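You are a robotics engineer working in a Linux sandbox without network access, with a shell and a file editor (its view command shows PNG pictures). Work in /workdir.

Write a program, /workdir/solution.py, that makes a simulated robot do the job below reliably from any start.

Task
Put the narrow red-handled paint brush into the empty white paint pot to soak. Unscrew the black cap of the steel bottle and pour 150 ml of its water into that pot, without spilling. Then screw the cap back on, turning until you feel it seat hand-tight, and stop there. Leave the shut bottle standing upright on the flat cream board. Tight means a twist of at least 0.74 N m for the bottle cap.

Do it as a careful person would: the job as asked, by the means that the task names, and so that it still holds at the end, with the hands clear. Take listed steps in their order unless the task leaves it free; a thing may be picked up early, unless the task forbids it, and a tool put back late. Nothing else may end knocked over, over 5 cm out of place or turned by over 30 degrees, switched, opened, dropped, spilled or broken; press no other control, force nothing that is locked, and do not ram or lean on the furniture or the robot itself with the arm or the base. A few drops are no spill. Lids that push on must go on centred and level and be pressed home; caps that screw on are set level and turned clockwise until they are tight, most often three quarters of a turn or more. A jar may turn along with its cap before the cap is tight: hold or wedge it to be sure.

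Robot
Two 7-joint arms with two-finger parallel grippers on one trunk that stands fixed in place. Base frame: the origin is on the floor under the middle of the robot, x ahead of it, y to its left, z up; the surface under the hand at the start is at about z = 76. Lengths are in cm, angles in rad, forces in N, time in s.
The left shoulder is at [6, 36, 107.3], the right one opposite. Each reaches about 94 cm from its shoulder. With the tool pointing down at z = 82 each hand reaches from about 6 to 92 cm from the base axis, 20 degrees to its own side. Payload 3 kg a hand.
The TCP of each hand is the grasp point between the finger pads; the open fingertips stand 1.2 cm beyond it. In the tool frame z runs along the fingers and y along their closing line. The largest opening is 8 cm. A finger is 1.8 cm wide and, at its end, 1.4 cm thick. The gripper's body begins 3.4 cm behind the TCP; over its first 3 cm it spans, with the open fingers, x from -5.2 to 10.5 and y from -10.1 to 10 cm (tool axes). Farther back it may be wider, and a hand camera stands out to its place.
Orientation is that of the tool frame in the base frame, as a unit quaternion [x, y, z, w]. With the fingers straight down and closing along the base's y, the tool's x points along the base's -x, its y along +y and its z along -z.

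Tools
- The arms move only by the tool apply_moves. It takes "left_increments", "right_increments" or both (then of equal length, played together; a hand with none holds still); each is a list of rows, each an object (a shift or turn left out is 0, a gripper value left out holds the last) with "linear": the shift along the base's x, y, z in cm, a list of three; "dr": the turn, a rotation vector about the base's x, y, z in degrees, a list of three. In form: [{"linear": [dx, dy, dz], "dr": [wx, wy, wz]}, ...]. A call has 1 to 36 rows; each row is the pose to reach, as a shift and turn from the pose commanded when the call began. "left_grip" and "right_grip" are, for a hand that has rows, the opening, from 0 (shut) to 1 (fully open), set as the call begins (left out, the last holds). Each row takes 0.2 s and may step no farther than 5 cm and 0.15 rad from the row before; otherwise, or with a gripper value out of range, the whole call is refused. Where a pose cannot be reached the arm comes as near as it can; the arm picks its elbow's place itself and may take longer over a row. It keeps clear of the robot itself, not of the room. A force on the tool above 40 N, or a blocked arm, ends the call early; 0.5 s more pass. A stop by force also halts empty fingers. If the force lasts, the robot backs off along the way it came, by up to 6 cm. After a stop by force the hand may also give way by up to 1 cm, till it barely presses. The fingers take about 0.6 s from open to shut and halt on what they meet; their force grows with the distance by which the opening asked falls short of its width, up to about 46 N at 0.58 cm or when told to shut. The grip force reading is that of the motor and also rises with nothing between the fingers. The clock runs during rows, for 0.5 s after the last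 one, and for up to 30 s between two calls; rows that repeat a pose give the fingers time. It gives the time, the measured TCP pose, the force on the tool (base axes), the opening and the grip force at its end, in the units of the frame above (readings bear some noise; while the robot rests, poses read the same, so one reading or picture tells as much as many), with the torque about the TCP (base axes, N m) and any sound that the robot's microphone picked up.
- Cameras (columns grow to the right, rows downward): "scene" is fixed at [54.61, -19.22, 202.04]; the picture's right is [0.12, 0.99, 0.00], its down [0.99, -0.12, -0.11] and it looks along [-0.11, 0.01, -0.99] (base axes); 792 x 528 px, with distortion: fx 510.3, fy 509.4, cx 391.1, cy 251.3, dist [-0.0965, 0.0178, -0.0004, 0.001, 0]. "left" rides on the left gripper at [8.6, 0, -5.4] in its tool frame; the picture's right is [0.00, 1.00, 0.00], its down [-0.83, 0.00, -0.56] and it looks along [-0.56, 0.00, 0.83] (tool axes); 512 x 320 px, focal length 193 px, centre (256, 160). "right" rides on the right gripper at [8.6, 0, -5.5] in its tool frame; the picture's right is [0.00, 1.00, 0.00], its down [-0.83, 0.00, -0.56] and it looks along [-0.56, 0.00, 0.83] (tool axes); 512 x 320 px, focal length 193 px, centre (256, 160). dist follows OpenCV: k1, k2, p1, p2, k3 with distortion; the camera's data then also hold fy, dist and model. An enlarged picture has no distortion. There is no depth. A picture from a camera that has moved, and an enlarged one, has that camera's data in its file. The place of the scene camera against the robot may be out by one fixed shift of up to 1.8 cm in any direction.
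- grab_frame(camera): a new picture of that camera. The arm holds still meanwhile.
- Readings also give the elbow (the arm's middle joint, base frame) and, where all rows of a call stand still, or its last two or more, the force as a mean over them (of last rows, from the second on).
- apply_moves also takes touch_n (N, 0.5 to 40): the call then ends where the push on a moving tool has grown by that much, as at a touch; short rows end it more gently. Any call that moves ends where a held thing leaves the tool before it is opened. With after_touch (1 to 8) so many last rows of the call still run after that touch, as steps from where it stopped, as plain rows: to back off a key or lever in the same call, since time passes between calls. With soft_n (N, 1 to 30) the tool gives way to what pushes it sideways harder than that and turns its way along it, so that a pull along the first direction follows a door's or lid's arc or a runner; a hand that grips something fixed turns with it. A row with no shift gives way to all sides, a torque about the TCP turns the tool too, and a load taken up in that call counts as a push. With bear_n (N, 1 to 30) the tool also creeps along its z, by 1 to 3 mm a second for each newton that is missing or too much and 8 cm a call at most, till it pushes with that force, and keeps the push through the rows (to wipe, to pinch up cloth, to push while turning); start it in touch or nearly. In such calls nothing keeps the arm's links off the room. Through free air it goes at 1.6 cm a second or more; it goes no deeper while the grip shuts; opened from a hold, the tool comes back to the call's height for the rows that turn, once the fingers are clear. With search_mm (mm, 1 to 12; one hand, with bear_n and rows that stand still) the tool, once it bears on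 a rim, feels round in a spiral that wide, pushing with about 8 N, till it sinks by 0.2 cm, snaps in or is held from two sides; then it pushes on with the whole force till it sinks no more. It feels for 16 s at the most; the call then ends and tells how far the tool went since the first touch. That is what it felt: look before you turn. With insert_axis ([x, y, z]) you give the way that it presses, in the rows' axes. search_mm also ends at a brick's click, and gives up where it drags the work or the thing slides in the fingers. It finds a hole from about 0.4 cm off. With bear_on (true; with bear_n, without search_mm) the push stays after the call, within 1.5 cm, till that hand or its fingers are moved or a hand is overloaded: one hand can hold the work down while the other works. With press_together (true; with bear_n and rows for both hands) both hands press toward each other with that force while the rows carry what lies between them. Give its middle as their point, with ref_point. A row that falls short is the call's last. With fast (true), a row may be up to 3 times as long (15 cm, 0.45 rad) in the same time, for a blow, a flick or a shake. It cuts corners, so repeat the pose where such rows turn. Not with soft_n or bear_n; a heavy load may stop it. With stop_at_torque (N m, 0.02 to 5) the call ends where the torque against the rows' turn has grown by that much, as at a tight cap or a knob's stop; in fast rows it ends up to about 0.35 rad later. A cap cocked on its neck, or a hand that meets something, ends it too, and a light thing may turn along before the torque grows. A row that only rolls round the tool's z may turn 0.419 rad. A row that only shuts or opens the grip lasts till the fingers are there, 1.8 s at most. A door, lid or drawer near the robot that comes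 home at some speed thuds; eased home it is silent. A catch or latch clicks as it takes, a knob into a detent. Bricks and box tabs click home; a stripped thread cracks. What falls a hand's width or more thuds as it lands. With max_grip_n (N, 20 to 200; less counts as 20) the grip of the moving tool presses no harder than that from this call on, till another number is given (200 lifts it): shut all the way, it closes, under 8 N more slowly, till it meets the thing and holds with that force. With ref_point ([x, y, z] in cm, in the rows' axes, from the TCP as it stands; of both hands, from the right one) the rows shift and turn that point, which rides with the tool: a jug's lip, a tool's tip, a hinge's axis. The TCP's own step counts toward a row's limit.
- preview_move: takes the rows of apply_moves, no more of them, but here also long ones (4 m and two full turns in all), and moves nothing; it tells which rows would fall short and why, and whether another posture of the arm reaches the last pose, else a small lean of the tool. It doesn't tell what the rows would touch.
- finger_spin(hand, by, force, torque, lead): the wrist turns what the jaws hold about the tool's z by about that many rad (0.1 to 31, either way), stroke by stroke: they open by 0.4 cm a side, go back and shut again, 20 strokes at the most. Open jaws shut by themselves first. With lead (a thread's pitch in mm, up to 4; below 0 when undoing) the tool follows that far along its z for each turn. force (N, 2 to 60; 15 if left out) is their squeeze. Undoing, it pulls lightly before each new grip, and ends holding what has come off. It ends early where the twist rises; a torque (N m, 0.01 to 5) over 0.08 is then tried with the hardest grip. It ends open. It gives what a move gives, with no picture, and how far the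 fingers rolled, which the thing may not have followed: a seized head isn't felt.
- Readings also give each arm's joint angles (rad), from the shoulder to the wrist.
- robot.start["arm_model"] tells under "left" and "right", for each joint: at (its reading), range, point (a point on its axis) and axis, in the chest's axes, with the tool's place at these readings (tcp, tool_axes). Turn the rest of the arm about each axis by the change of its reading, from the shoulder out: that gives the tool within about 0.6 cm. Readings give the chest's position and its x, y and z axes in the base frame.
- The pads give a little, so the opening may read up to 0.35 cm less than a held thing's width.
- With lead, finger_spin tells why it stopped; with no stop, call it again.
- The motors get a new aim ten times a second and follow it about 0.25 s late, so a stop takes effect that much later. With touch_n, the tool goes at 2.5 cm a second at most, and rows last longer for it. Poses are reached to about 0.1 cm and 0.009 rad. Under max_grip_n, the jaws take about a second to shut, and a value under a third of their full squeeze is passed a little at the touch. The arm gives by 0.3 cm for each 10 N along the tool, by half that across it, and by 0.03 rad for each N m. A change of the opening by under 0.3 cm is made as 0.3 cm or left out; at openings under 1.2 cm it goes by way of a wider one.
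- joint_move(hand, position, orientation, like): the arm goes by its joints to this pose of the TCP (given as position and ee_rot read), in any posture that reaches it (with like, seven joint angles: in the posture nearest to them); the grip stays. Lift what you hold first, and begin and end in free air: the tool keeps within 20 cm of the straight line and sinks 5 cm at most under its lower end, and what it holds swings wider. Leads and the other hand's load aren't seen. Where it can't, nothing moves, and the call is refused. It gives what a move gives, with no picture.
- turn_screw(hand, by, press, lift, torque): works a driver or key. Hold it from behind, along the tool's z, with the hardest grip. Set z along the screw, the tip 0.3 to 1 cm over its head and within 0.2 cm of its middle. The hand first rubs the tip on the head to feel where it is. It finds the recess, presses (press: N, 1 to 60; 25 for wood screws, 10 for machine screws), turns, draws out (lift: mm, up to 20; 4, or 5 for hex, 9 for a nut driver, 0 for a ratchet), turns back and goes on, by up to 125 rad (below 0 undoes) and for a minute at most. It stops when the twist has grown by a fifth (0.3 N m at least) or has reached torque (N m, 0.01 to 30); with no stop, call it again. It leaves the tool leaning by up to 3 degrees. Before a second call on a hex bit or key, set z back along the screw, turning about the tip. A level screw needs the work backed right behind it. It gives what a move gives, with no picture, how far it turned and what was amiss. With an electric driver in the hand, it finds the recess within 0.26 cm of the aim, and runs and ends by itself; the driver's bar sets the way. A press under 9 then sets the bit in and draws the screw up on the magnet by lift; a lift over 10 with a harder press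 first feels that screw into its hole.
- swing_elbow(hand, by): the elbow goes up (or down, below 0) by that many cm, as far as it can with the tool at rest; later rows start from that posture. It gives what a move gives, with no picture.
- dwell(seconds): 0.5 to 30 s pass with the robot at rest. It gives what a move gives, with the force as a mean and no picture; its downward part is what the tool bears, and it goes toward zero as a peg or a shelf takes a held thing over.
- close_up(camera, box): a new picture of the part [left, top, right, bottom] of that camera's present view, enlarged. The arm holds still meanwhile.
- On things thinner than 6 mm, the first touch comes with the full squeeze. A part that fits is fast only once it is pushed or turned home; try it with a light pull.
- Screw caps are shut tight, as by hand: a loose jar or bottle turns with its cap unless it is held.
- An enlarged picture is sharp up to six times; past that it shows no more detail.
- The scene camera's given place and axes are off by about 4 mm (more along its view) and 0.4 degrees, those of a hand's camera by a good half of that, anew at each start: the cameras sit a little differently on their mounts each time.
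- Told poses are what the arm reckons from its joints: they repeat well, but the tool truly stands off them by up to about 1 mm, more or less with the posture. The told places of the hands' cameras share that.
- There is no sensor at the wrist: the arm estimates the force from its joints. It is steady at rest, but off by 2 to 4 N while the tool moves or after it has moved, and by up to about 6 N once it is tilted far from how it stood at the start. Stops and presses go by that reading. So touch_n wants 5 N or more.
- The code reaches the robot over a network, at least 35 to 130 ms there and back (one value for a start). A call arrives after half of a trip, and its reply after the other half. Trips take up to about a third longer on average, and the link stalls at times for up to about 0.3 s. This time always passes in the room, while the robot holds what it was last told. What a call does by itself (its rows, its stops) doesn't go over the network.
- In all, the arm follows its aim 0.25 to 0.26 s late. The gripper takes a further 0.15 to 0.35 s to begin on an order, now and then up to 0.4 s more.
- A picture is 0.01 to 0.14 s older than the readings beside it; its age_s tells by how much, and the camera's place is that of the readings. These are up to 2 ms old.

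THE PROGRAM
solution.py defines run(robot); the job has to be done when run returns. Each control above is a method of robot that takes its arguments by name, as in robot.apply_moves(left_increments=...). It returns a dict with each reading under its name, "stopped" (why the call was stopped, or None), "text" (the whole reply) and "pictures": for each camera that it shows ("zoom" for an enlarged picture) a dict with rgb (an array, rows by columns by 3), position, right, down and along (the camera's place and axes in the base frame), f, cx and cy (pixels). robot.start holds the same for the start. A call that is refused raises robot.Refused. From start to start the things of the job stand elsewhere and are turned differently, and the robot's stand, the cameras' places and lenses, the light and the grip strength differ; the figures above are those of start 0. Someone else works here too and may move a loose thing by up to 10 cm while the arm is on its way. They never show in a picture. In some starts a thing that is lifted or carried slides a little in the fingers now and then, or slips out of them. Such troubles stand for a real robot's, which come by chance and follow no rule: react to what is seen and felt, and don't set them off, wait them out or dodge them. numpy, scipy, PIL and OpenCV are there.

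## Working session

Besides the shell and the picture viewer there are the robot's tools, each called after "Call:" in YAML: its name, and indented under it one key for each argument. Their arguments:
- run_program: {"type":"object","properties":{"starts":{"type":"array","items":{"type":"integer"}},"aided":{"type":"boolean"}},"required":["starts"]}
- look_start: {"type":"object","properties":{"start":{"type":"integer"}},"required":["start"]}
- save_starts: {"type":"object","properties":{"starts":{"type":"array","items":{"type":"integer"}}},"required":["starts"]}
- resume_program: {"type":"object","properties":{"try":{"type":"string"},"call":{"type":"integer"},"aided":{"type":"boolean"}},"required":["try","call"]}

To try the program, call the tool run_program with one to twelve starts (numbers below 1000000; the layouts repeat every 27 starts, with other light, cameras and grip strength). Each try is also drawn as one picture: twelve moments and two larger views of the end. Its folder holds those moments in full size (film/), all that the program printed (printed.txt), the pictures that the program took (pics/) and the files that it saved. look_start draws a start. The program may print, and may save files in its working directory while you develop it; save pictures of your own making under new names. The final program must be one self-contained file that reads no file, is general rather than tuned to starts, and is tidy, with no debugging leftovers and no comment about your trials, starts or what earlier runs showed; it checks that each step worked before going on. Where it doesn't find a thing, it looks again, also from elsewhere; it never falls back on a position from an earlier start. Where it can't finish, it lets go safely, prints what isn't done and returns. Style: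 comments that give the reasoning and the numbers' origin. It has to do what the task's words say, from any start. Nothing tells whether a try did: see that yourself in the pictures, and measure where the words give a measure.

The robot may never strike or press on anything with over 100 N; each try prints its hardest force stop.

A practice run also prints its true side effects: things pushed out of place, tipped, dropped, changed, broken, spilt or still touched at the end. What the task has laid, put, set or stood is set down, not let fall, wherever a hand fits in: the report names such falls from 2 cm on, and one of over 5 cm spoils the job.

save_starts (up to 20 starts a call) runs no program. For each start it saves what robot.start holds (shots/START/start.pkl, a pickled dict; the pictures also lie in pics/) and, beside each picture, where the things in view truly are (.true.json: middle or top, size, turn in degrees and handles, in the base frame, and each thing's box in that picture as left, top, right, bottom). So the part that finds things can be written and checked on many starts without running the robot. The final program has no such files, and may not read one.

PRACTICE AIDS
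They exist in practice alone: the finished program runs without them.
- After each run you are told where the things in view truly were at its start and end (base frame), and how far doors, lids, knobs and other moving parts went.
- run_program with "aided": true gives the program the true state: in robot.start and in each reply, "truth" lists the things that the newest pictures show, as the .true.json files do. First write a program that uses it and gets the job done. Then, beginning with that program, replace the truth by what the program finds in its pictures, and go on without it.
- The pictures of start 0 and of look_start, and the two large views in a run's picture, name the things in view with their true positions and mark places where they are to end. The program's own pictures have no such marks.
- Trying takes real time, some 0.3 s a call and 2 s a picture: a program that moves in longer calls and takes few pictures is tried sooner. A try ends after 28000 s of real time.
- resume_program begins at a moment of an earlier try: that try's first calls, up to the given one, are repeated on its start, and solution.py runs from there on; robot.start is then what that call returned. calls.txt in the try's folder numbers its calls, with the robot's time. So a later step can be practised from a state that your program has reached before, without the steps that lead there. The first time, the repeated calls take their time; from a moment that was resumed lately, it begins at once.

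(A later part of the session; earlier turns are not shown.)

```bash
cd /workdir && cat src/10_base.py src/20_arm.py src/30_view.py
```

```text
"""Put the red brush into the pot, pour 150 ml from the bottle, shut it and stand it on the board.

One hand holds the bottle from the side and pours by rolling its wrist. The other works the cap
from above and, during the pour, reads the water level in the pot with its camera. Every thing
is found in pictures and looked at again just before it is touched; every motion is first played
through on a model of the arms and the table. Lengths are in cm, angles in rad, forces in N.
"""
import contextlib
import itertools

import cv2
import numpy as np
from scipy import ndimage, optimize
from scipy.spatial.transform import Rotation

UP = np.array([0.0, 0.0, 1.0])
FLAT = np.array([1.0, 1.0, 0.0])
TABLE = 76.0

# Shapes of the things, measured in rectified close-ups. Heights count from a thing's foot.
BOARD_HALF = np.array([10.0, 14.0])
BOARD_TOP = 1.2
POT_HEIGHT, POT_RIM, POT_FOOT = 12.0, 6.72, 5.65     # outer radii at the rim and at the foot
POT_FLOOR, POT_FLOOR_RADIUS = 0.7, 5.4
BOTTLE_RADIUS, SHOULDER = 3.28, 17.5
NECK_RADIUS, NECK_FOOT, MOUTH, BORE = 2.08, 19.5, 23.8, 1.8
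BOTTLE_PROFILE = ([SHOULDER, 18.0, 18.5, 19.0, 19.5, 19.8],                  # heights, radii
                  [BOTTLE_RADIUS, 3.22, 3.09, 2.82, 2.3, NECK_RADIUS])
# The bottle is held from the side near its centre of mass, with the camera on top. The TCP stays
# 0.35 cm short of its axis, which leaves 0.5 cm between the bottle and the palm.
GRIP_HEIGHT, SHORT = 9.0, 0.35
CAP_RADIUS, CAP_FOOT, CAP_BAND, CAP_TOP = 2.5, 22.2, 24.3, 26.7
SPOUT_RADIUS, LUG_REACH = 0.76, 3.7                  # a thin loop stands out of the cap's band
CAP_GRIP = 23.8           # the TCP's height on the cap, which leaves 0.5 cm between spout and palm
# Along the brush, from its middle toward the bristles.
BRUSH_HALF, FERRULE, BRISTLES = 10.85, 1.8, 5.2
BRUSH_LEVEL = 0.75                                   # height of its axis as it lies
HANDLE_WIDTH = ([-10.85, -9.0, -7.0, -2.0, 0.0, 1.8], [0.55, 0.9, 1.0, 0.78, 1.1, 1.25])  # halves
CLUTTER = 13.5                                       # the tallest other things: paint tins, 13.1

# The planner's grid over the table.
CELL = 1.5
GRID = [np.arange(4, 128, CELL), np.arange(-96, 96, CELL), TABLE + np.arange(0, 60, CELL)]

# A hand's camera in the tool frame: its place and, as columns, its right, down and along.
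CAMERA_PLACE = np.array([8.6, 0.0, -5.4])
CAMERA_AXES = np.array([[0.0, -0.827, -0.562], [1.0, 0.0, 0.0], [0.0, -0.562, 0.827]])


class GiveUp(Exception):
    """A step cannot be done."""


# ---------------------------------------------------------------------------------- geometry

def norm(v):
    return np.linalg.norm(v, axis=-1)


def unit(v):
    v = np.asarray(v, float)
    return v / np.maximum(norm(v), 1e-9)[..., None]


def heading(angle):
    angle = np.asarray(angle, float)
    return np.stack([np.cos(angle), np.sin(angle), 0 * angle], -1)


def bearing(v):
    return np.arctan2(v[..., 1], v[..., 0])


def wrap(angle):
    return (angle + np.pi) % (2 * np.pi) - np.pi


def turn(axis, angle):
    return Rotation.from_rotvec(np.asarray(axis, float) * angle).as_matrix()


def turn_between(start, end):
    """The rotation vector, in the base frame, that takes one orientation to another."""
    return Rotation.from_matrix(end @ np.swapaxes(start, -1, -2)).as_rotvec()


def frame(z, x):
    """The orientation with this z axis and with its x axis as near to the given one as can be."""
    z = unit(z)
    x = unit(x - z * (z @ x))
    return np.column_stack([x, np.cross(z, x), z])


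def sideways(angle):
    """Tool level and pointing along a bearing, camera on top."""
    return frame(heading(angle), UP)


def downward(angle):
    """Tool straight down, its camera looking along a bearing."""
    return frame(-UP, -heading(angle))


def on_table(xy, height=0.0):
    return np.array([xy[0], xy[1], TABLE + height])


def circle(count):
    return heading(np.arange(count) * 2 * np.pi / count)


def mesh(*axes):
    return np.stack(np.meshgrid(*axes, indexing="ij"), -1).reshape(-1, len(axes))


def segment_distance(points, a, b):
    along = np.clip((points - a) @ (b - a) / ((b - a) @ (b - a)), 0, 1)
    return norm(points - a - along[..., None] * (b - a))


def cylinder_distance(points, centre, radius, top):
    """Signed distance from an upright cylinder that stands on the table."""
    out, above = norm((points - centre)[..., :2]) - radius, points[..., 2] - top
    inside = np.minimum(np.maximum(out, above), 0)
    return np.hypot(np.maximum(out, 0), np.maximum(above, 0)) + inside


def between(poses, step, swing):
    """Poses filled in along straight legs, at most step and swing apart; the first is left out."""
    filled = []
    for (p0, r0), (p1, r1) in zip(poses, poses[1:]):
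        spin = turn_between(r0, r1)
        count = int(np.ceil(max(norm(p1 - p0) / step, norm(spin) / swing, 1e-6)))
        filled += [(p0 + (p1 - p0) * t, turn(spin, t) @ r0) for t in np.arange(1, count + 1) / count]
    return filled


def camera_pose(eye, target, roll):
    """The tool pose that puts a hand's camera at eye, aimed at target, with the bottom of its
    picture toward the bearing roll."""
    along = unit(target - eye)
    right = unit(np.cross(heading(roll) - 0.3 * UP, along))
    tool = np.column_stack([right, np.cross(along, right), along]) @ CAMERA_AXES.T
    tool = Rotation.from_matrix(tool).as_matrix()
    return eye - tool @ CAMERA_PLACE, tool


# -------------------------------------------------------------------------------- kinematics

def box_shell(low, high, spacing=2.6):
    axes = [np.linspace(a, b, int(np.ceil((b - a) / spacing)) + 1) for a, b in zip(low, high)]
    points = mesh(*axes)
    return points[(np.isclose(points, low) | np.isclose(points, high)).any(1)]


# The gripper's body and its camera as points in the tool frame, from the robot's description.
GRIPPER = np.vstack([box_shell([-5.2, -10.2, -10.4], [3.4, 10.2, -3.4], 3.5),
                     box_shell([5.5, -2.0, -9.5], [10.6, 2.0, -3.4], 4.0)])


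class Arm:
    """Kinematics and bulk of one arm, for many postures at once."""

    def __init__(self, start, name):
        model = start["arm_model"][name]
        chest, axes = np.array(start["chest position"]), np.array(start["chest axes"])
        self.side = 1 if name == "left" else -1
        self.home = np.array(model["at"])
        self.low, self.high = np.array(model["range"]).T
        self.pivots = chest + np.array(model["point"]) @ axes
        self.axes = unit(np.array(model["axis"]) @ axes)
        self.tcp = chest + np.array(model["tcp"]) @ axes
        self.tool = Rotation.from_matrix((np.array(model["tool_axes"]) @ axes).T).as_matrix()
        self.skews = np.array([np.cross(np.eye(3), axis) for axis in self.axes])
        self.shoulder = self.pivots[0]
        self.links, self.centres, self.radii = map(np.array, zip(*self._balls()))

    def _balls(self):
        """(link, centre, radius) of balls that cover the links as the pictures show them."""
        shoulder, _, upper, elbow, wrist = self.pivots[:5]
        forearm = self.axes[4] * np.sign(self.axes[4] @ (elbow - wrist))
        inward = -self.side * self.axes[5]          # the forearm's thin half runs on this side
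        balls = [(1, shoulder + t * (upper - shoulder), 7.0) for t in (0.0, 0.35, 0.7)]
        balls += [(2, elbow + s * self.axes[3], 6.8) for s in (-5, 5)]
        balls += [(4, wrist + s * forearm, 6.0) for s in (22, 29, 36)]
        balls += [(4, wrist + s * forearm + 7.5 * inward, 5.0) for s in (0, 6, 12, 18)]
        balls += [(5, wrist, 5.5)]
        balls += [(6, self.tcp + self.tool @ [0, 0, z], 4.8) for z in (-13, -17, -21, -25)]
        balls += [(6, self.tcp + self.tool @ [4.2, y, -13], 3.3) for y in (-4.2, 4.2)]
        return balls

    def _chain(self, joints):
        angles = (joints - self.home)[:, :, None, None]
        steps = (np.eye(3) + np.sin(angles) * self.skews
                 + (1 - np.cos(angles)) * (self.skews @ self.skews))
        shifts = self.pivots - np.einsum("nkij,kj->nki", steps, self.pivots)
        for k in range(1, 7):
            shifts[:, k] = shifts[:, k - 1] + np.einsum("nij,nj->ni", steps[:, k - 1], shifts[:, k])
            steps[:, k] = steps[:, k - 1] @ steps[:, k]
        return steps, shifts

    def poses(self, joints):
        turns, shifts = self._chain(joints)
        return turns[:, 6] @ self.tcp + shifts[:, 6], turns[:, 6] @ self.tool

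    def balls(self, joints):
        turns, shifts = self._chain(joints)
        return np.einsum("nkij,kj->nki", turns[:, self.links], self.centres) + shifts[:, self.links]

    def solve(self, places, tools, joints, rounds):
        """Least joint motion toward the poses, which is how the arm picks its elbow's place too.
        Gives the joints and what is left of the error, with 30 cm weighing as much as 1 rad."""
        for left in range(rounds, -1, -1):
            turns, shifts = self._chain(joints)
            place = turns[:, 6] @ self.tcp + shifts[:, 6]
            error = np.hstack([(places - place) / 30, turn_between(turns[:, 6] @ self.tool, tools)])
            if not left:
                return joints, norm(error)
            pivots = np.einsum("nkij,kj->nki", turns, self.pivots) + shifts
            axes = np.einsum("nkij,kj->nki", turns, self.axes)
            rates = np.concatenate([np.cross(axes, place[:, None] - pivots) / 30, axes], 2)
            damped = np.swapaxes(rates, 1, 2) @ rates + 1e-3 * np.eye(6)
            step = (rates @ np.linalg.solve(damped, error[..., None]))[..., 0]
            step *= np.minimum(1, 0.45 / (np.abs(step).max(1, keepdims=True) + 1e-9))
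            joints = np.clip(joints + step, self.low, self.high)

    def slack(self, joints):
        """How far the nearest joint is from its stop. The elbow is straight at 0.47 rad, where
        the arm can neither reach on nor feel forces, so that counts as a stop too."""
        stops = np.minimum(joints - self.low, self.high - joints).min(-1)
        return np.minimum(stops, (joints[..., 3] - 0.47) / 2)


# ---------------------------------------------------------------------------------- pictures

def ramp(values, low, high):
    return np.clip((values - low) / (high - low), 0, 1)


def average(values, axis=None, least=0.0):
    """Mean of what is not nan, as if filled up with zeros to that share of all the values."""
    count = np.maximum(np.isfinite(values).sum(axis), least * np.size(values, axis))
    return np.nansum(values, axis) / np.maximum(count, 1e-9)


class View:
    """A picture together with the camera that took it."""

    def __init__(self, picture):
        self.rgb = np.asarray(picture["rgb"], np.float32)
        self.eye = np.array(picture["position"], float)
        self.axes = unit([picture["right"], picture["down"], picture["along"]])
        self.focal = np.array([picture["f"], picture.get("fy", picture["f"])], float)
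        self.centre = np.array([picture["cx"], picture["cy"]], float) - 0.5
        self.lens = picture.get("dist")
        self.size = np.array(self.rgb.shape[1::-1])
        self.hidden = np.zeros(self.rgb.shape[:2], np.uint8)     # pixels that show the robot
        self.doubt = 0.0                                         # how far the camera may be out

    def tones(self, blur):
        """Lightness, greenness and warmth as log ratios, so that a cast or a shadow only adds."""
        red, green, blue = np.moveaxis(np.log(cv2.GaussianBlur(self.rgb, (0, 0), blur) + 4), 2, 0)
        tones = np.dstack([(red + green + blue) / 3, green - (red + blue) / 2, red - blue])
        tones[self.hidden > 0] = np.nan
        return tones

    def cloth_tone(self):
        """The purple cloth is the least green of what covers much of the table, or None."""
        tones = self.sample(self.tones(1.0), mesh(np.arange(45, 95), np.arange(-40, 40), [TABLE]))
        tones = tones[np.isfinite(tones[:, 0])]
        if len(tones) < 300:
            return None
        return np.median(tones[tones[:, 1] < np.percentile(tones[:, 1], 45)], 0)

    def classify(self, cloth):
        """Grade each pixel against the cloth. Whatever is grey, white or cream is 0.08 to 0.13
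        greener than it, in light and in shadow; the red handle is 0.5 to 1 warmer."""
        self.light, self.green, self.warm = cv2.split(self.tones(1.0) - cloth.astype(np.float32))
        neutral = ramp(self.green, 0.02, 0.08)
        self.red = ramp(self.warm, 0.25, 0.5) * ramp(-self.green, -0.02, 0.06)
        self.solid = np.maximum.reduce([neutral, self.red, ramp(-self.warm, 0.3, 0.4)])
        self.pale = neutral * ramp(self.warm, -0.15, -0.05) * ramp(-self.warm, -0.55, -0.4)
        self.dark = ramp(-self.light, 0.3, 0.8)
        return self

    def project(self, points):
        """Column and row of each point; far outside the picture for those behind the camera."""
        local = (np.asarray(points, float) - self.eye) @ self.axes.T
        x, y = np.moveaxis(local[..., :2] / np.maximum(local[..., 2:], 1e-3), -1, 0)
        if self.lens is not None:
            k1, k2, p1, p2, k3 = self.lens
            r2 = np.minimum(x * x + y * y, 1.5)
            gain = 1 + r2 * (k1 + r2 * (k2 + r2 * k3))
            x, y = (x * gain + 2 * p1 * x * y + p2 * (r2 + 2 * x * x),
                    y * gain + 2 * p2 * x * y + p1 * (r2 + 2 * y * y))
        pixels = np.stack([x, y], -1) * self.focal + self.centre
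        return np.where(local[..., 2:] > 0.5, np.clip(pixels, -9e3, 9e3), -9e3)

    def read(self, image, pixels):
        """An image's values between its pixels; nan outside of it."""
        flat = pixels.reshape(-1, 2).astype(np.float32)
        padded = np.resize(flat, (len(flat) // 1024 + 1, 1024, 2))       # remap wants a block
        values = cv2.remap(image, padded, None, cv2.INTER_LINEAR,
                           borderMode=cv2.BORDER_CONSTANT, borderValue=(np.nan,) * 4)
        values = values.reshape(-1, *image.shape[2:])[:len(flat)]
        return values.reshape(pixels.shape[:-1] + image.shape[2:])

    def sample(self, image, points):
        return self.read(image, self.project(points))

    def scale(self, point):
        """Pixels to the cm at a point."""
        return self.focal[0] / max((point - self.eye) @ self.axes[2], 1.0)

    def hide(self, points):
        """Leave out the pixels of a convex body that is given by points on it."""
        pixels = self.project(points)
        pixels = pixels[pixels[:, 0] > -9e3]
        if len(pixels) >= 3:
            cv2.fillConvexPoly(self.hidden, cv2.convexHull(np.round(pixels).astype(np.int32)), 1)

    def hide_balls(self, centres, radii):
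        rays = unit(centres - self.eye)
        across = unit(np.cross(rays, self.axes[1]))
        for centre, radius, a, b in zip(centres, radii, across, np.cross(rays, across)):
            self.hide(centre + radius * circle(12)[:, :2] @ [a, b])

    def outline(self, body, count=90):
        """Points all round the silhouette of a convex body, and the way outward at each."""
        rays = (body - self.eye) @ self.axes.T
        flat = rays[:, :2] / np.maximum(rays[:, 2:], 0.5)
        ring = cv2.convexHull((flat * 1000).astype(np.float32), returnPoints=False)[:, 0]
        ring = np.append(ring, ring[0])
        lengths = np.cumsum([0, *norm(np.diff(unit(rays[ring]), axis=0))])
        at = (np.arange(count) + 0.5) / count * lengths[-1]
        points = np.column_stack([np.interp(at, lengths, c) for c in body[ring].T])
        edges = np.diff(body[ring], axis=0)[np.searchsorted(lengths, at) - 1]
        outward = unit(np.cross(edges, points - self.eye))
        return points, outward * np.sign(((points - body.mean(0)) * outward).sum(1))[:, None]


# The white side of an open finger, which faces the hand's camera from the plane x = 0.9 of the
# tool frame: straight pieces of its outline as (y, z) to (y, z), with the white on their left.
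FINGER_OUTLINE = np.array([[[4.90, 0.79], [4.85, -0.77]], [[5.50, 1.01], [5.00, 1.06]],
                           [[5.43, -0.77], [5.42, 0.78]], [[4.93, -0.81], [6.02, -2.42]],
                           [[6.80, -2.43], [5.75, -0.77]]])


def camera_error(view, place, tool):
    """How far a hand's camera truly is from its told place, in the tool frame.

    The mount differs by some mm from day to day. The open fingers are always in the picture and
    always at the same place, so the shift that lays their outline onto it is that error."""
    along = np.linspace(0.12, 0.88, 9)[:, None, None]
    starts, ends = FINGER_OUTLINE[:, 0], FINGER_OUTLINE[:, 1]
    middle = starts + along * (ends - starts)
    inward = 0.07 * unit(ends - starts)[:, ::-1] * [-1, 1]

    def both_fingers(points):
        points = np.insert(points.reshape(-1, 2), 0, 0.9, axis=1)
        return place + np.vstack([points, points * [1, -1, 1]]) @ tool.T

    inner, outer = both_fingers(middle + inward), both_fingers(middle - inward)
    grey = np.log(cv2.GaussianBlur(view.rgb.mean(2), (0, 0), 0.8) + 10)

    def contrast(errors):
        moved = (errors @ tool.T)[:, None]
        step = view.sample(grey, inner - moved) - view.sample(grey, outer - moved)
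        return np.nan_to_num(np.tanh(step)).mean(1)

    best = np.zeros(3)
    for span, count in ((0.9, 19), (0.1, 11)):
        errors = best + mesh(*[np.linspace(-span, span, count)] * 3)
        scores = contrast(errors)
        best = errors[scores.argmax()]
    return best, scores.max()
```

```bash
cd /workdir && cat src/50_hand.py src/60_plan.py src/70_job.py
```

```text
# ------------------------------------------------------------------------------------- hands

NOTHING = np.zeros((0, 3))
# Corners of a shut finger on the tool's +y side, with a little to spare.
FINGER = np.array([[x, y, z] for x in (-1.0, 1.05)
                   for y, z in ((-0.15, 1.25), (1.55, 1.25), (-0.15, -0.9), (1.4, -3.6), (3.6, -3.6))])


class Hand:
    """Commands and readings of one arm."""

    def __init__(self, robot, name, readings):
        self.robot, self.name, self.readings = robot, name, readings
        self.arm = Arm(robot.start, name)
        self.other = None
        self.load = NOTHING                # points of what it holds, in the tool frame
        self.mount = np.zeros(3)           # error of its camera's told place, in the tool frame
        self.cloth = None                  # the cloth's tone in its camera
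        self.aim = self.pose               # rows count from the pose last commanded

    def reading(self, key):
        return np.array(self.readings[f"{self.name}_{key}"], float)

    @property
    def pose(self):
        return self.reading("position"), Rotation.from_quat(self.reading("ee_rot")).as_matrix()

    @property
    def joints(self):
        return self.reading("joint angles")

    @property
    def width(self):
        return float(self.reading("grip_width"))

    def call(self, control, **arguments):
        reply = getattr(self.robot, control)(**arguments)
        self.readings.update({key: value for key, value in reply.items() if key != "pictures"})
        return reply

    def rows(self, poses, **options):
        """Play poses as rows, 0.2 s each. Tells whether they ran to their end."""
        for first in range(0, len(poses), 36):
            chunk = poses[first:first + 36]
            place, tool = self.aim
            rows = [{"linear": (p - place).tolist(), "dr": np.degrees(turn_between(tool, r)).tolist()}
                    for p, r in chunk]
            reply = self.call("apply_moves", **{f"{self.name}_increments": rows}, **options)
            place, tool = self.aim = chunk[-1]
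            # Under the loads of this job the arm gives by less than 1 cm and 0.12 rad.
            creeps = "bear_n" in options
            astray = (norm(self.pose[0] - place) > 1.0 and not creeps
                      or norm(turn_between(self.pose[1], tool)) > 0.12)
            if reply["stopped"] or astray or creeps or "out of reach" in reply["text"]:
                self.aim = self.pose
            if reply["stopped"] or astray:
                return False
        return True

    def glide(self, *poses, step=3.0, swing=0.12, **options):
        """Go through poses on straight legs, by step and swing to the row."""
        return self.rows(between([self.aim, *poses], step, swing), **options)

    def shift(self, offset, **options):
        return self.glide((self.aim[0] + offset, self.aim[1]), **options)

    def feel(self, offset, force=6.0):
        """Creep until something is touched; tells whether it was. Stops come 0.25 s late, which
        at 0.15 cm to the row adds some 10 N. The force is only estimated, so a touch counts once
        it has come twice at the same place."""
        goal = self.aim[0] + offset, self.aim[1]
        for _ in range(4):
            start = self.pose[0]
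            if self.glide(goal, step=0.15, touch_n=force):
                return False
            if norm(self.pose[0] - start) < 0.25:
                break
        return True

    def grip(self, opening):
        """Set the opening in cm; asked for 0, the fingers squeeze what they meet at full force."""
        self.rows([self.aim] * 3, **{f"{self.name}_grip": opening / 8.0})
        return self.width

    def release(self, opening=8.0):
        self.load = NOTHING
        if abs(self.width - opening) > 0.2:
            self.grip(opening)

    def wait(self, seconds):
        self.call("dwell", seconds=float(seconds))

    def swing_to(self, joints):
        """Go straight through joint space, in pieces so short that the robot takes no other way."""
        start = self.joints
        count = int(np.ceil((np.abs(joints - start).max() - 0.02) / 0.9))
        if not count:
            return True
        postures = start + np.outer(np.arange(1, count + 1) / count, joints - start)
        for posture, place, tool in zip(postures, *self.arm.poses(postures)):
            try:
                reply = self.call("joint_move", hand=self.name, position=place.tolist(),
                                  orientation=Rotation.from_matrix(tool).as_quat().tolist(),
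                                  like=posture.tolist())
            except self.robot.Refused:
                return False
            self.aim = self.pose
            if reply["stopped"] or np.abs(self.joints - posture).max() > 0.3:
                return False
        return True

    def view(self, picture, bare=False):
        """A picture of its camera, rid of the mount's error and, unless bare, of the robot."""
        view, (place, tool) = View(picture), self.pose
        view.eye += tool @ self.mount
        if not bare:
            for side in (-1, 1):
                view.hide(place + (FINGER + [0, self.width / 2, 0]) * [1, side, 1] @ tool.T)
            view.hide(place + box_shell([-3, -10, -3.7], [1.8, 10, -3.6], 20) @ tool.T)
            view.hide(place + self.load @ tool.T)
            view.hide_balls(*self.other.bulk())
        return view if self.cloth is None else view.classify(self.cloth)

    def picture(self):
        return self.call("grab_frame", camera=self.name)["pictures"][self.name]

    def look(self, bare=False):
        return self.view(self.picture(), bare)

    def zoom(self, point, radius):
        """An enlarged picture that just holds a ball round a point; six times at the most."""
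        place, tool = self.pose
        across, down, depth = (tool.T @ (point - place) - CAMERA_PLACE - self.mount) @ CAMERA_AXES
        depth = max(depth, 1.0)
        middle = np.array([256, 160]) + 193 * np.array([across, down]) / depth
        stretch = np.hypot(1, down / depth)              # things look larger off the middle
        half = 5 * np.clip(np.ceil(193 * radius * stretch / depth / 5), 6, 32) * np.array([1.6, 1])
        middle = np.round(np.clip(middle, half, [512, 320] - half))
        box = np.round(np.concatenate([middle - half, middle + half])).astype(int).tolist()
        return self.view(self.call("close_up", camera=self.name, box=box)["pictures"]["zoom"], bare=True)

    def see_load(self):
        """An enlarged picture of what is between the fingers, and the tool's pose."""
        picture = self.call("close_up", camera=self.name, box=[128, 160, 384, 320])["pictures"]["zoom"]
        return self.view(picture, bare=True), *self.pose

    def hull(self, opening=None, load=None):
        """Points on the gripper, its fingers and its load, in the tool frame."""
        half = (self.width if opening is None else opening) / 2
        fingers = [[x, s * (half + out), z] for x in (-0.9, 0.9) for s in (-1, 1)
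                   for out, z in ((1.4, 0.2), (2.2, -1.8))]
        return np.vstack([GRIPPER, fingers, self.load if load is None else load])

    def bulk(self, joints=None, load=None):
        """Balls, as centres and radii, that cover the arm with its gripper and load."""
        joints = np.atleast_2d(self.joints if joints is None else joints)
        local = np.vstack([[[0, y, -7, 4.6] for y in (-7, -2.4, 2.4, 7)], [8.2, 0, -6.4, 3.2],
                           [[0, y, -1.2, 2.0] for y in (-4.6, 4.6)],
                           np.insert(self.load if load is None else load, 3, 0.5, axis=1)])
        places, tools = self.arm.poses(joints)
        centres = np.concatenate([self.arm.balls(joints),
                                  places[:, None] + local[:, :3] @ np.swapaxes(tools, 1, 2)], 1)
        return centres.reshape(-1, 3), np.tile(np.append(self.arm.radii, local[:, 3]), len(joints))


# ---------------------------------------------------------------------------------- planning

class World:
    """What is known of the table: the job's things as simple solids, the rest as a height map."""

    def __init__(self, shoulders):
        self.columns = [(shoulder, 9, shoulder[2]) for shoulder in shoulders]       # the arms' feet
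        self.columns += [(np.array([-12.0, 0, 0]), 8, 250)]                         # the mast
        self.poses = {}                    # (x, y, bearing) of the things that stand on the table
        self.handle = None                 # tip and end of the brush in the pot, from the pot's foot
        self.set_heights(np.full((len(GRID[0]), len(GRID[1])), CAP_TOP))

    def foot(self, thing):
        return on_table(self.poses[thing])

    def set_heights(self, heights):
        solid = GRID[2] - TABLE <= heights[..., None]
        self.room = (ndimage.distance_transform_edt(~solid) * CELL).astype(np.float32)

    def distance(self, points, skip=()):
        """From each point to the nearest thing that is not named in skip."""
        cells = (points - [axis[0] for axis in GRID]) / CELL
        room = ndimage.map_coordinates(self.room, np.moveaxis(cells, -1, 0), order=1, mode="nearest")
        for column, radius, top in self.columns:
            room = np.minimum(room, cylinder_distance(points, column, radius, top))
        for thing, radius, height in (("pot", POT_RIM, POT_HEIGHT), ("bottle", 3.5, CAP_TOP)):
            if thing in self.poses and thing not in skip:
                room = np.minimum(room, cylinder_distance(points, self.foot(thing), radius, TABLE + height))
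        if self.handle is not None:
            room = np.minimum(room, segment_distance(points - self.foot("pot"), *self.handle) - 1.3)
        return room

    def free_spots(self, radius, skip):
        """Places with so much bare cloth all round them. They lie no nearer to the table's front
        than the pot, the board or the bottle does, as the cloth hangs over that edge."""
        nearest = min(pose[0] for thing, pose in self.poses.items() if thing != "brush")
        spots = mesh(np.arange(nearest, 90, 4), np.arange(-40, 41, 4), [TABLE])
        over = spots[:, None] + np.vstack([circle(8) * radius / 2, circle(16) * radius]) + 3 * UP
        on_board = np.abs((spots - self.foot("board")) @ turn(UP, self.poses["board"][2]))[:, :2]
        return spots[(self.distance(over, skip).min(1) > 2.5) & (on_board > BOARD_HALF + radius).any(1)]


class Planner:
    """Plays motions of one hand through on the models, many alternatives at a time.

    A path is a list of poses joined by straight legs. Each gets a penalty: infinite where it is
    out of reach or hits something, else growing as joint stops and obstacles come near."""

    def __init__(self, hand, world, skip=(), hull=None, other=None, margin=1.0):
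        self.hand, self.arm, self.world, self.skip, self.margin = hand, hand.arm, world, skip, margin
        self.hull = hand.hull() if hull is None else hull
        self.other = hand.other.bulk() if other is None else other

    def clearance(self, joints):
        arm = self.arm
        places, tools = arm.poses(joints)
        points = np.concatenate([places[:, None] + self.hull @ np.swapaxes(tools, 1, 2),
                                 arm.balls(joints)], 1)
        radii = np.append(np.zeros(len(self.hull)), arm.radii + 0.5)
        fore = np.append(np.ones(len(self.hull), bool), arm.links >= 5)
        free = np.append(np.ones(len(self.hull), bool), arm.links > 1)
        room = self.world.distance(points[:, free], self.skip) - radii[free]
        own = points[:, len(self.hull):][:, arm.links == 1]
        body = norm(points[:, fore, None] - own[:, None]).min(2) - 7.5 - radii[fore]
        room = np.minimum(room.min(1), body.min(1))
        centres, sizes = self.other
        if len(sizes):
            squares = ((points ** 2).sum(2)[..., None] + (centres ** 2).sum(1) - 2 * points @ centres.T)
            gaps = np.sqrt(np.maximum(squares, 0)) - sizes - radii[:, None]
            # The robot's own guard wants more room between the arms' links than this job has
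            # between the two grippers.
            gaps[:, len(self.hull):] -= 2.0
            room = np.minimum(room, gaps.min((1, 2)))
        return room

    def follow(self, starts, paths):
        """Joints at the end of each path, and its penalty, when begun from the joints given."""
        joints = np.array(np.broadcast_to(starts, (len(paths), 7)))
        places = np.array([[p for p, _ in path] for path in paths])
        tools = np.array([[r for _, r in path] for path in paths])
        slack, room = np.full(len(paths), 9.0), np.full(len(paths), 99.0)
        place, tool = self.arm.poses(joints)
        for leg in range(places.shape[1]):
            live = np.flatnonzero((slack > 0.05) & (room > self.margin))
            if not len(live):
                break
            shift, spin = places[:, leg] - place, np.zeros((len(paths), 3))
            spin[live] = turn_between(tool[live], tools[live, leg])
            count = int(np.ceil(max(norm(shift[live]).max() / 4, norm(spin).max() / 0.22, 1e-6)))
            for t in np.arange(1, count + 1) / count:
                turned = Rotation.from_rotvec(t * spin[live]).as_matrix() @ tool[live]
                joints[live], error = self.arm.solve((place + t * shift)[live], turned, joints[live], 3)
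                near = np.where(error < 0.01, self.arm.slack(joints[live]), 0)
                slack[live] = np.minimum(slack[live], near)
                room[live] = np.minimum(room[live], self.clearance(joints[live]))
                live = live[(slack[live] > 0.05) & (room[live] > self.margin)]
                if not len(live):
                    break
            place, tool = places[:, leg], tools[:, leg]
        penalty = 4 * np.maximum(0.35 - slack, 0) + 0.4 * np.maximum(self.margin + 2.5 - room, 0)
        return joints, np.where((slack > 0.05) & (room > self.margin), penalty, np.inf)

    def enter(self, paths, costs=0.0, seeds=16, most=40):
        """Ways to go along the paths from any posture, the best first, as tuples of
        (cost, index of the path, joints at its start, joints at its end)."""
        arm, random = self.arm, np.random.default_rng(0)
        index = np.repeat(np.arange(len(paths)), seeds)
        places = np.array([path[0][0] for path in paths])[index]
        tools = np.array([path[0][1] for path in paths])[index]
        # Guesses with the elbow up and the arm turned toward the place, and the present posture.
        joints = random.uniform([-0.5, -0.3, -0.7, 1.4, -2.2, 0.4, -3.2],
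                                [0.5, 0.8, 0.7, 2.5, 2.2, 1.9, 1.7], (len(index), 7))
        joints[:, 0] -= arm.side * bearing(places - arm.shoulder) + 0.8 * joints[:, 2]
        joints[::seeds] = self.hand.joints
        near = norm(places - arm.shoulder) < 96
        if not near.any():
            return []
        joints, error = arm.solve(places[near], tools[near], joints[near], 18)
        good = (error < 0.01) & (arm.slack(joints) > 0.05)
        index, joints = index[near][good], joints[good]
        _, distinct = np.unique(np.column_stack([index, np.round(joints / 0.5)]), axis=0,
                                return_index=True)
        index, joints = index[distinct], joints[distinct]
        if not len(index):
            return []
        ends, penalty = self.follow(joints, [paths[i] for i in index])
        # Twisted upper arms sweep wide, and long ways through joint space take time.
        penalty += (np.broadcast_to(costs, len(paths))[index] + 0.25 * joints[:, 2] ** 2
                    + 0.06 * norm(joints - self.hand.joints))
        order = [k for k in np.argsort(penalty)[:most] if np.isfinite(penalty[k])]
        return [(penalty[k], index[k], joints[k], ends[k]) for k in order]

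    def route(self, goal, attempt):
        """Postures that lead to the goal on free straight legs through joint space, or None."""
        start, random = self.hand.joints, np.random.default_rng(attempt)
        ends = self.clearance(np.array([start, goal]))
        t = np.linspace(0, 1, 17)[1:-1]
        # Near its ends a way need not be freer than the ends themselves are.
        need = np.minimum(4.0, np.minimum(ends[0] - 0.3 + 8 * t, ends[1] - 0.3 + 8 * (1 - t)))

        def free(corners):
            lengths = np.cumsum([0, *norm(np.diff(corners, axis=0))])
            dense = np.linspace(0, 1, int(lengths[-1] / 0.1) + 3)[1:-1]
            way = np.array([np.interp(dense * lengths[-1], lengths, c) for c in corners.T]).T
            return (self.clearance(way) > np.interp(dense, t, need)).all()

        if not attempt and free(np.array([start, goal])):
            return [goal]
        lift = np.array([0, -0.45, 0, -0.2, 0, 0.5, 0])          # raises the hand
        for spread in np.linspace(0.1, 1.0, 250):
            vias = start + np.outer([0.15, 0.85], goal - start) + random.uniform(0, 2 * spread) * lift
            vias += spread * (random.normal(0, 0.5, 7) + random.normal(0, 0.2, (2, 7)))
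            vias = np.clip(vias, self.arm.low + 0.1, self.arm.high - 0.1)
            if free(np.vstack([start, vias, goal])):
                return [*vias, goal]
        return None

    def travel(self, goal):
        """Really go to a posture. Tells whether the arm got there."""
        for attempt in range(4):
            route = self.route(goal, attempt)
            if route is not None and all(self.hand.swing_to(posture) for posture in route):
                return True
        return False


# ------------------------------------------------------------------------ keeping an eye on it

# Lowest scores that count as found. Other things on the table fit these outlines less well.
SURE = {"pot": 0.5, "bottle": 0.55, "board": 0.58, "brush": 0.68}


class Bench:
    """The two hands, the cameras and what they have found."""

    def __init__(self, robot):
        readings = dict(robot.start)
        self.left, self.right = self.hands = [Hand(robot, name, readings) for name in ("left", "right")]
        self.left.other, self.right.other = self.right, self.left
        self.world = World([hand.arm.shoulder for hand in self.hands])
        self.scene_cloth = None
        views = [self.scene(robot.start["pictures"]["scene"])]
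        views += [hand.view(robot.start["pictures"][hand.name]) for hand in self.hands]
        tones = [view.cloth_tone() for view in views]
        views = [view.classify(tone) for view, tone in zip(views, tones) if tone is not None]
        self.edge = table_edges(views)[0] if views else 25.0

    def scene(self, picture=None):
        view = View(picture or self.left.call("grab_frame", camera="scene")["pictures"]["scene"])
        view.doubt = 1.5
        for hand in self.hands:
            view.hide_balls(*hand.bulk())
        return view if self.scene_cloth is None else view.classify(self.scene_cloth)

    def go(self, hand, poses, costs=0.0):
        """Bring a hand to the best of these poses by a free way. Tells whether it got there."""
        planner = Planner(hand, self.world)
        ways = planner.enter([[pose] for pose in poses], costs)
        return any(planner.travel(joints) for _, _, joints, _ in ways[:3])

    def park(self, hand, variant=0):
        """High up on its own side, where its camera has the table in view. From over the front
        edge, tall things show against the cloth and not against the pale floor."""
        ahead, aside = [(4, 32), (22, 14), (12, 52)][variant % 3]
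        side = hand.arm.side
        poses = [camera_pose(np.array([min(self.edge + ahead, 58) + more, side * aside - 4, 134]),
                             np.array([self.edge + 36, side * aside * 0.7 - 4, TABLE]), 0.0)
                 for more in (0, 5, 10)]
        return self.go(hand, poses, [0, 1, 2])

    def survey(self, things):
        """Find things anywhere on the table and map the rest of it, with both hands empty."""
        for variant in range(3):
            views = []
            for hand in self.hands:
                self.park(hand, variant)
            for hand in self.hands:
                picture = hand.picture()
                if hand.cloth is None:
                    error, score = camera_error(View(picture), *hand.pose)
                    hand.mount = error if score > 0.35 else hand.mount
                    hand.cloth = hand.view(picture).cloth_tone()
                views += [hand.view(picture)] if hand.cloth is not None else []
            view = self.scene()
            self.scene_cloth = view.cloth_tone() if self.scene_cloth is None else self.scene_cloth
            views += [view.classify(self.scene_cloth)] if self.scene_cloth is not None else []
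            found = {thing: find(thing, views) for thing in things} if views else {}
            found = {thing: pose for thing, (pose, score) in found.items() if score > SURE[thing]}
            self.world.poses.update(found)
            things = [thing for thing in things if thing not in found]
            if views and (not variant or found):
                self.map_clutter(views)
            if not things:
                return
        raise GiveUp(f"cannot see the {' or the '.join(things)}")

    def map_clutter(self, views):
        poses = self.world.poses
        flat = {"board": mesh([-11, 11], [-15, 15], [0, 1.2]), "brush": mesh([-12, 12], [-2, 2], [0, 1.5])}
        heights = clutter_heights(views, [laid(flat[thing], poses[thing]) for thing in flat if thing in poses])
        cells = mesh(GRID[0], GRID[1]).reshape(*heights.shape, 2)
        for thing, radius in (("pot", POT_RIM + 2.5), ("bottle", BOTTLE_RADIUS + 3.5)):
            if thing in poses:
                heights[norm(cells - poses[thing][:2]) < radius] = 0
        self.edge, back = table_edges(views)
        heights[GRID[0] < self.edge + 3] = 0
        heights[GRID[0] > max(back, self.edge + 65) + 3] = 99        # the wall behind the table
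        self.world.set_heights(heights)

    def locate(self, thing, hand):
        """Look at a thing again, with this hand's camera and, if that won't do, with the others.
        Gives how far it is from where it was thought to be; infinite if it is not seen."""
        old, views = self.world.poses[thing], []
        for look in (hand.look, hand.other.look, self.scene):
            views.append(look())
            pose, score = find(thing, views, old)
            if score > SURE[thing]:
                self.world.poses[thing] = pose
                swung = 8 * abs(wrap(pose[2] - old[2])) if thing == "brush" else 0
                return norm((pose - old)[:2]) + swung
        return np.inf

    def see_brush_in_pot(self):
        """Find the pot and, leaning in it, the brush. Tells whether the brush is there."""
        views = [self.left.look(), self.right.look(), self.scene()]
        pose, score = find("pot", views, self.world.poses["pot"])
        if score > SURE["pot"]:
            self.world.poses["pot"] = pose
        ends, score = find_leaning_brush(views, self.world.foot("pot"))
        if score > 0.55:
            self.world.handle = ends - self.world.foot("pot")
        return score > 0.55

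    def check_pot(self, hand):
        """Tells whether the pot with the brush is still where it was."""
        if self.locate("pot", hand) < 1.5:
            return True
        self.see_brush_in_pot()
        return False
```

```bash
cd /workdir && cat src/72_brush.py src/74_moves.py src/76_gauge.py
```

```text
# --------------------------------------------------------------------------------- the brush

BRUSH = mesh(np.linspace(-BRUSH_HALF, BRUSH_HALF, 9), [-1.3, 1.3], [0.6])
# Grips as (place along the brush, lean of the tool toward the handle's end, camera's bearing).
# Only the last 5 cm of the handle stay outside the pot. The camera meets the table at 0.37 rad.
SOAK_GRIPS = [(-8.5, lean, camera) for lean in (0.3, 0.15, 0.0, -0.15) for camera in (0.0, np.pi)]
SHIFT_GRIPS = [(place, lean, camera) for place in (-7.0, 0.0, 3.5) for lean in (-0.3, 0.0, 0.3)
               for camera in (0.0, np.pi)]


def grip_on_brush(grip):
    """The tool's pose in the brush's frame, with the fingertips 0.3 cm above the table."""
    place, lean, camera = grip
    return np.array([place, 0, 0.75 + 0.5 * abs(lean)]), turn([0, 1, 0], -lean) @ downward(camera)


def holding_brush(middle, axes, grip):
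    place, tool = grip_on_brush(grip)
    return middle + axes @ place, axes @ tool


def pick_path(pose, grip):
    place, tool = holding_brush(on_table(pose, BRUSH_LEVEL), turn(UP, pose[2]), grip)
    return [(place + height * UP, tool) for height in (11, 5, 0)]


def soak_path(pot, side, roll, grip):
    """Straight down, already leaning toward side as it will rest: at 52 degrees with its tip
    3.6 cm off the middle, the brush ends 0.4 cm from both the floor and the rim."""
    axes = turn(UP, side + np.pi) @ turn([0, 1, 0], np.radians(52)) @ turn([1, 0, 0], roll)
    tip = pot - 3.6 * heading(side) + (POT_FLOOR + 0.6) * UP
    place, tool = holding_brush(tip - BRUSH_HALF * axes[:, 0], axes, grip)
    return [(place + offset, tool) for offset in (15 * UP, 2 * UP, 0, -7 * tool[:, 2] + 2 * UP)]


def best_per_path(ways):
    best = {}
    for way in ways:
        best.setdefault(way[1], way)
    return best


class BrushWork:
    """Stands the brush in the pot, bristles down."""

    def __init__(self, bench):
        self.bench, self.world = bench, bench.world

    def planner(self, hand):
        return Planner(hand, self.world, hull=hand.hull(5.0, NOTHING), margin=0.5)

    def picks(self, hand, pose, grips):
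        paths = [pick_path(pose, grip) for grip in grips]
        return best_per_path(self.planner(hand).enter(paths, most=500))

    def soaks(self, hand, grip):
        """The handle is best left pointing away from the right arm, which will bring the bottle.
        Rolled onto its edge, the brush can be put into a pot that is otherwise too far off."""
        pot = self.world.foot("pot")
        for rolls in ([0.0], [-0.9, -0.5, 0.5, 0.9]):
            leans = mesh(np.arange(12) * np.pi / 6, rolls)
            costs = 0.5 * np.abs(wrap(leans[:, 0] - bearing(pot - self.bench.right.arm.shoulder)))
            paths = [soak_path(pot, *lean, grip) for lean in leans]
            ways = self.planner(hand).enter(paths, costs + 2 * np.abs(leans[:, 1]), seeds=8)
            if ways:
                return [(cost, leans[index], joints) for cost, index, joints, _ in ways]
        return []

    def plan(self, pose):
        """(hand, grip, posture to begin from) to take the brush as it lies right into the pot."""
        options = []
        for hand in self.bench.hands:
            for index, (cost, _, joints, _) in self.picks(hand, pose, SOAK_GRIPS).items():
                grip = SOAK_GRIPS[index]
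                options += [(cost + more, hand, grip, joints) for more, _, _ in self.soaks(hand, grip)[:1]]
        return min(options, key=lambda option: option[0])[1:] if options else None

    def pick(self, hand, grip, joints):
        """Look twice on the way down, since the brush may have been moved meanwhile."""
        if not Planner(hand, self.world).travel(joints):
            return False
        hand.grip(5.0)
        for stage in (1, 2):
            if self.bench.locate("brush", hand) > 2.5:
                hand.shift(6 * (stage - 1) * UP)
                return False
            path = pick_path(self.world.poses["brush"], grip)
            hand.glide((path[stage][0] + (stage - 1) * UP, path[stage][1]), step=2.0)
        hand.glide(path[2], step=0.3, touch_n=8.0)
        held = 1.0 < hand.grip(0.0) < 3.0
        if held:
            place, tool = grip_on_brush(grip)
            hand.load = (BRUSH - place) @ tool
            held = hand.glide(path[1], path[0], step=2.0) and hand.width > 1.0
        if not held:
            hand.release(5.0)
            hand.glide(path[0])
        return held

    def put_in(self, hand, grip):
        for _ in range(4):
            way = next((way for way in self.soaks(hand, grip)[:3] if hand.width > 1.0
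                        and Planner(hand, self.world).travel(way[2])), None)
            if way is None or hand.width < 1.0:
                return False
            if self.bench.locate("pot", hand) > 2.0:
                continue
            above, near, inside, away = soak_path(self.world.foot("pot"), *way[1], grip)
            if hand.glide(above) and hand.glide(near, step=0.5, touch_n=6.0):
                hand.feel(inside[0] - near[0])
                hand.release(4.5)
                hand.glide(away, (away[0] + 8 * UP, away[1]), step=1.5)
                return True
            hand.glide(above)
        return False

    def lay_down(self, hand, grip, poses):
        """Lay the held brush at the first of these poses that it can be brought to."""
        for pose in poses:
            path = pick_path(pose, grip)
            ways = self.planner(hand).enter([path])
            if ways and Planner(hand, self.world).travel(ways[0][2]):
                hand.glide((path[2][0] + 2 * UP, path[2][1]), step=1.5)
                hand.feel(-2 * UP)
                hand.release(5.0)
                hand.glide(path[0])
                self.world.poses["brush"] = pose
                return True
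        return False

    def resting_poses(self, hand):
        """Free places for the brush, those first that both this hand and the one nearest to the
        pot reach with ease."""
        spots, pot = self.world.free_spots(6.0, ()), self.world.foot("pot")
        nearest = min(self.bench.hands, key=lambda hand: norm(hand.arm.shoulder - pot))
        effort = [np.abs(norm((spots - user.arm.shoulder)[:, :2]) - 55) for user in (hand, nearest)]
        spots = spots[np.argsort(np.max(effort, 0))[:24:2]]
        poses = [spot * FLAT + angle * UP for spot in spots for angle in np.arange(8) * np.pi / 4]
        return [pose for pose in poses if self.world.distance(laid(BRUSH + 3 * UP, pose)).min() > 3]

    def bring_nearer(self):
        """The handle's end is out of reach: take the brush wherever it can be, and lay it better."""
        old = self.world.poses["brush"]
        options = [(way[0], hand, SHIFT_GRIPS[index], way[2]) for hand in self.bench.hands
                   for index, way in self.picks(hand, old, SHIFT_GRIPS).items()]
        for _, hand, grip, joints in sorted(options, key=lambda option: option[0])[:4]:
            good = list(itertools.islice((pose for pose in self.resting_poses(hand)
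                                          if self.picks(hand, pose, [grip]) and self.plan(pose)), 3))
            if good:
                if self.pick(hand, grip, joints):
                    self.lay_down(hand, grip, good + [old])
                return
        raise GiveUp("the brush cannot be brought to the pot")

    def run(self):
        for _ in range(8):
            plan = self.plan(self.world.poses["brush"])
            if plan is None:
                self.bring_nearer()
            elif self.pick(*plan):
                hand, grip, _ = plan
                if not self.put_in(hand, grip) and hand.width > 1.0:
                    self.lay_down(hand, grip, [self.world.poses["brush"], *self.resting_poses(hand)])
            for hand in self.bench.hands:
                if len(hand.load) and hand.width > 1.0:
                    raise GiveUp("no place for the brush can be reached")
                hand.release()
                self.bench.park(hand)
            if self.bench.see_brush_in_pot():
                del self.world.poses["brush"]
                return
            self.bench.survey(["brush", "pot", "bottle"])
        raise GiveUp("the brush does not stay in the pot")


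# ------------------------------------------------------------------- ways of moving the bottle

BEARINGS = np.arange(18) * np.pi / 9


def side_grip(foot, angle):
    return foot + GRIP_HEIGHT * UP - SHORT * heading(angle), sideways(angle)


def held_bottle(profile, top):
    """Points on the held bottle in the tool frame. Its lowest 1.5 cm are left out, as these
    are meant to touch."""
    heights = np.linspace(1.5, top, 13)
    place, tool = side_grip(np.zeros(3), 0.0)
    return (lathe(zip(np.interp(heights, *profile), heights), 8) - place) @ tool


OPEN_BOTTLE = held_bottle(BOTTLE_PROFILE, MOUTH)
SHUT_BOTTLE = held_bottle(([CAP_BAND, CAP_TOP], [BOTTLE_RADIUS, 1.0]), CAP_TOP)
HELD_CAP = (CAP[::4] - CAP_GRIP * UP) @ downward(0.0)


def approach_path(foot, angle):
    place, tool = side_grip(foot, angle)
    return [(place - back * tool[:, 2] + up * UP, tool) for back, up in ((13, 4), (7, 0), (0, 0))]


def carry_path(start, goal, height):
    """Up, over and down with the bottle upright and its foot at that height. The pose halfway
    settles which way round the hand turns."""
    top = (TABLE + GRIP_HEIGHT + height) * UP
    halfway = turn(turn_between(start[1], goal[1]), 0.5) @ start[1]
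    return [(start[0] * FLAT + top, start[1]), ((start[0] + goal[0]) / 2 * FLAT + top, halfway),
            (goal[0] * FLAT + top, goal[1]), goal]


CARRY_HEIGHTS = (4.0, 11.0, 20.0)        # over the board, the hand over the pot, over everything


def cap_path(foot, angle):
    """Down onto the cap, a little clockwise (for the last of the tightening) and half a turn back."""
    place = foot + CAP_GRIP * UP
    turned = [(place, downward(angle + share * np.pi)) for share in (0, -0.1, 0.5, 1)]
    return [(place + 9 * UP, downward(angle))] + turned


def tipped_bottle(lip, toward, hand_side, tilt):
    """The tool pose that has the bottle tipped toward a bearing, with its lip at a place."""
    axis = np.cos(tilt) * UP + np.sin(tilt) * heading(toward)
    down = np.cos(tilt) * heading(toward) - np.sin(tilt) * UP
    tool = frame(heading(toward + hand_side * np.pi / 2), axis)
    return lip - NECK_RADIUS * down - (MOUTH - GRIP_HEIGHT) * axis - SHORT * tool[:, 2], tool


def lip_height(back, tilt):
    """The least height of the lip at which bottle and gripper stay 2 cm off the pot and the bottle's
    foot 4 cm off the table."""
    for height in np.arange(POT_HEIGHT + 2, 45, 0.25):
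        place, tool = tipped_bottle(np.array([-back, 0, height]), 0.0, 1, tilt)
        points = place + np.vstack([GRIPPER, OPEN_BOTTLE]) @ tool.T
        if cylinder_distance(points, np.zeros(3), POT_RIM, POT_HEIGHT).min() > 2 and points[:, 2].min() > 5.4:
            return height


# The lip's way. Even a full bottle holds its water up to 50 degrees. While the lip is high it
# stays short of the pot's middle, as the stream curves forward. Near level the whole neck is over
# the pot, so that what runs back along it drips in too.
TILTS = np.radians([0, 25, 50, 60, 70, 80, 90, 106])
LIP_BACK = [17.0, 10.0, 3.0, 2.5, 1.5, -0.5, -0.5, -0.5]
LIP_HEIGHT = [lip_height(back, tilt) for back, tilt in zip(LIP_BACK, TILTS)]


def pour_pose(pot, toward, hand_side, tilt):
    lip = pot - np.interp(tilt, TILTS, LIP_BACK) * heading(toward) + np.interp(tilt, TILTS, LIP_HEIGHT) * UP
    return tipped_bottle(lip, toward, hand_side, tilt)


def watch_point(pot, side, reach):
    """From 26 degrees off the pot's axis the foot of half its wall shows over the near rim."""
    return pot + reach * (0.44 * heading(side) + 0.9 * UP)


def watch_pose(pot, side, roll, reach):
    """The camera is aimed so that the pot shows above the held cap, in the upper part of the picture."""
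    eye = watch_point(pot, side, reach)
    along = unit(pot + 5 * UP - eye)
    down = unit(np.cross(along, np.cross(heading(side + roll) - 0.3 * UP, along)))
    return camera_pose(eye, eye + along + 0.25 * down, side + roll)


# ------------------------------------------------------------------------ measuring the water

WANTED = 150.0            # ml
POT_TAPER = 0.09          # by which the pot's inner radius grows with height


def capacity(tilt):
    """What the bottle can hold at a tilt, in ml: its inside below the lip, in cubes of 2.5 mm."""
    points = mesh(*[np.arange(-3.125, 3.2, 0.25)] * 2, np.arange(0.4, MOUTH, 0.25))
    radius = np.interp(points[:, 2], [SHOULDER, NECK_FOOT], [BOTTLE_RADIUS, NECK_RADIUS]) - 0.2
    points = points[norm(points[:, :2]) < radius] - [BORE, 0, MOUTH]
    return (points[:, 2] * np.cos(tilt) < points[:, 0] * np.sin(tilt)).sum() * 0.25 ** 3


def pot_volume(level):
    top = POT_FLOOR_RADIUS + POT_TAPER * level
    return np.pi / 3 * level * (POT_FLOOR_RADIUS ** 2 + POT_FLOOR_RADIUS * top + top ** 2)


def far_wall(pot, eye, levels, count):
    """Points on the pot's wall opposite a camera. Below level 0 they run on over the floor."""
    ways = heading(bearing(pot - eye) + np.linspace(-1.1, 1.1, count))
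    levels = np.asarray(levels)[:, None, None]
    radii = POT_FLOOR_RADIUS + levels * np.where(levels > 0, POT_TAPER, 0.7)
    return pot + radii * ways + (POT_FLOOR + np.maximum(levels, 0)) * UP


def unhidden(points, eye, centres, radii):
    """Which points a camera sees past these balls."""
    rays = unit(points - eye)
    along = rays @ (centres - eye).T
    return (norm(centres - eye) ** 2 - along ** 2 > radii ** 2).all(-1)


def brush_balls(world):
    tip, end = world.handle + world.foot("pot")
    return np.linspace(tip, end, 20), np.full(20, 1.6)


class Gauge:
    """Reads the water in the pot with a camera that stands still.

    The far wall is unrolled into a strip, level against bearing. Water is lighter and bluer than
    the shaded wall, so the strip drops at the water line, where that of the empty pot does not."""

    STEP = 0.02
    LEVELS = np.arange(-1.0, 4.0, STEP)

    def __init__(self, hand, world):
        view = hand.zoom(world.foot("pot") + 8 * UP, 10.0)
        self.hand, (self.foot, self.score) = hand, refine_pot(view, world.foot("pot"))
        self.points = far_wall(self.foot, view.eye, self.LEVELS, 180)
        in_sight = unhidden(far_wall(self.foot, view.eye, [0.0, 2.0], 30), view.eye, *brush_balls(world))
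        self.in_sight = in_sight.all(0)
        self.empty = self.strip()

    def pot_has_stayed(self):
        foot, score = refine_pot(self.hand.zoom(self.foot + 8 * UP, 10.0), self.foot)
        LOG('stayed', foot - self.foot, score, self.score)
        return norm(foot - self.foot) < 0.5 and score > 0.4 * self.score

    def strip(self):
        view = self.hand.zoom(self.points[0].mean(0), 6.0)
        colours = np.log(view.sample(view.rgb, self.points) + 4)
        tones = colours.mean(2) + colours[..., 2] - colours[..., 0]
        tones = np.nan_to_num(tones.reshape(len(self.LEVELS), 30, 6).mean(2)[:, self.in_sight])
        return tones - np.median(tones[self.LEVELS > 3.0])             # the exposure varies

    def read(self):
        """The volume in ml; 0 while the floor is still mostly dry."""
        strip = self.strip()
        change = strip - self.empty
        if np.median(change[(self.LEVELS > -0.5) & (self.LEVELS < 0)]) < 0.2:
            return 0.0
        drops = -ndimage.gaussian_filter1d([strip, change], 4, axis=1, order=1, mode="nearest").max(0)
        # Waves bend the line by up to 4 mm. Its rough level is settled first, by all bearings.
        votes = ndimage.maximum_filter1d(np.clip(drops, 0, 0.04), 10, axis=0).mean(1)
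        rough = self.LEVELS[ndimage.gaussian_filter1d(votes, 6).argmax()]
        near = np.abs(self.LEVELS - rough) < 0.4
        levels = np.sort(self.LEVELS[near][drops[near].argmax(0)])
        quarter = len(levels) // 4
        return pot_volume(max(levels[quarter:len(levels) - quarter].mean(), 0.0))
```

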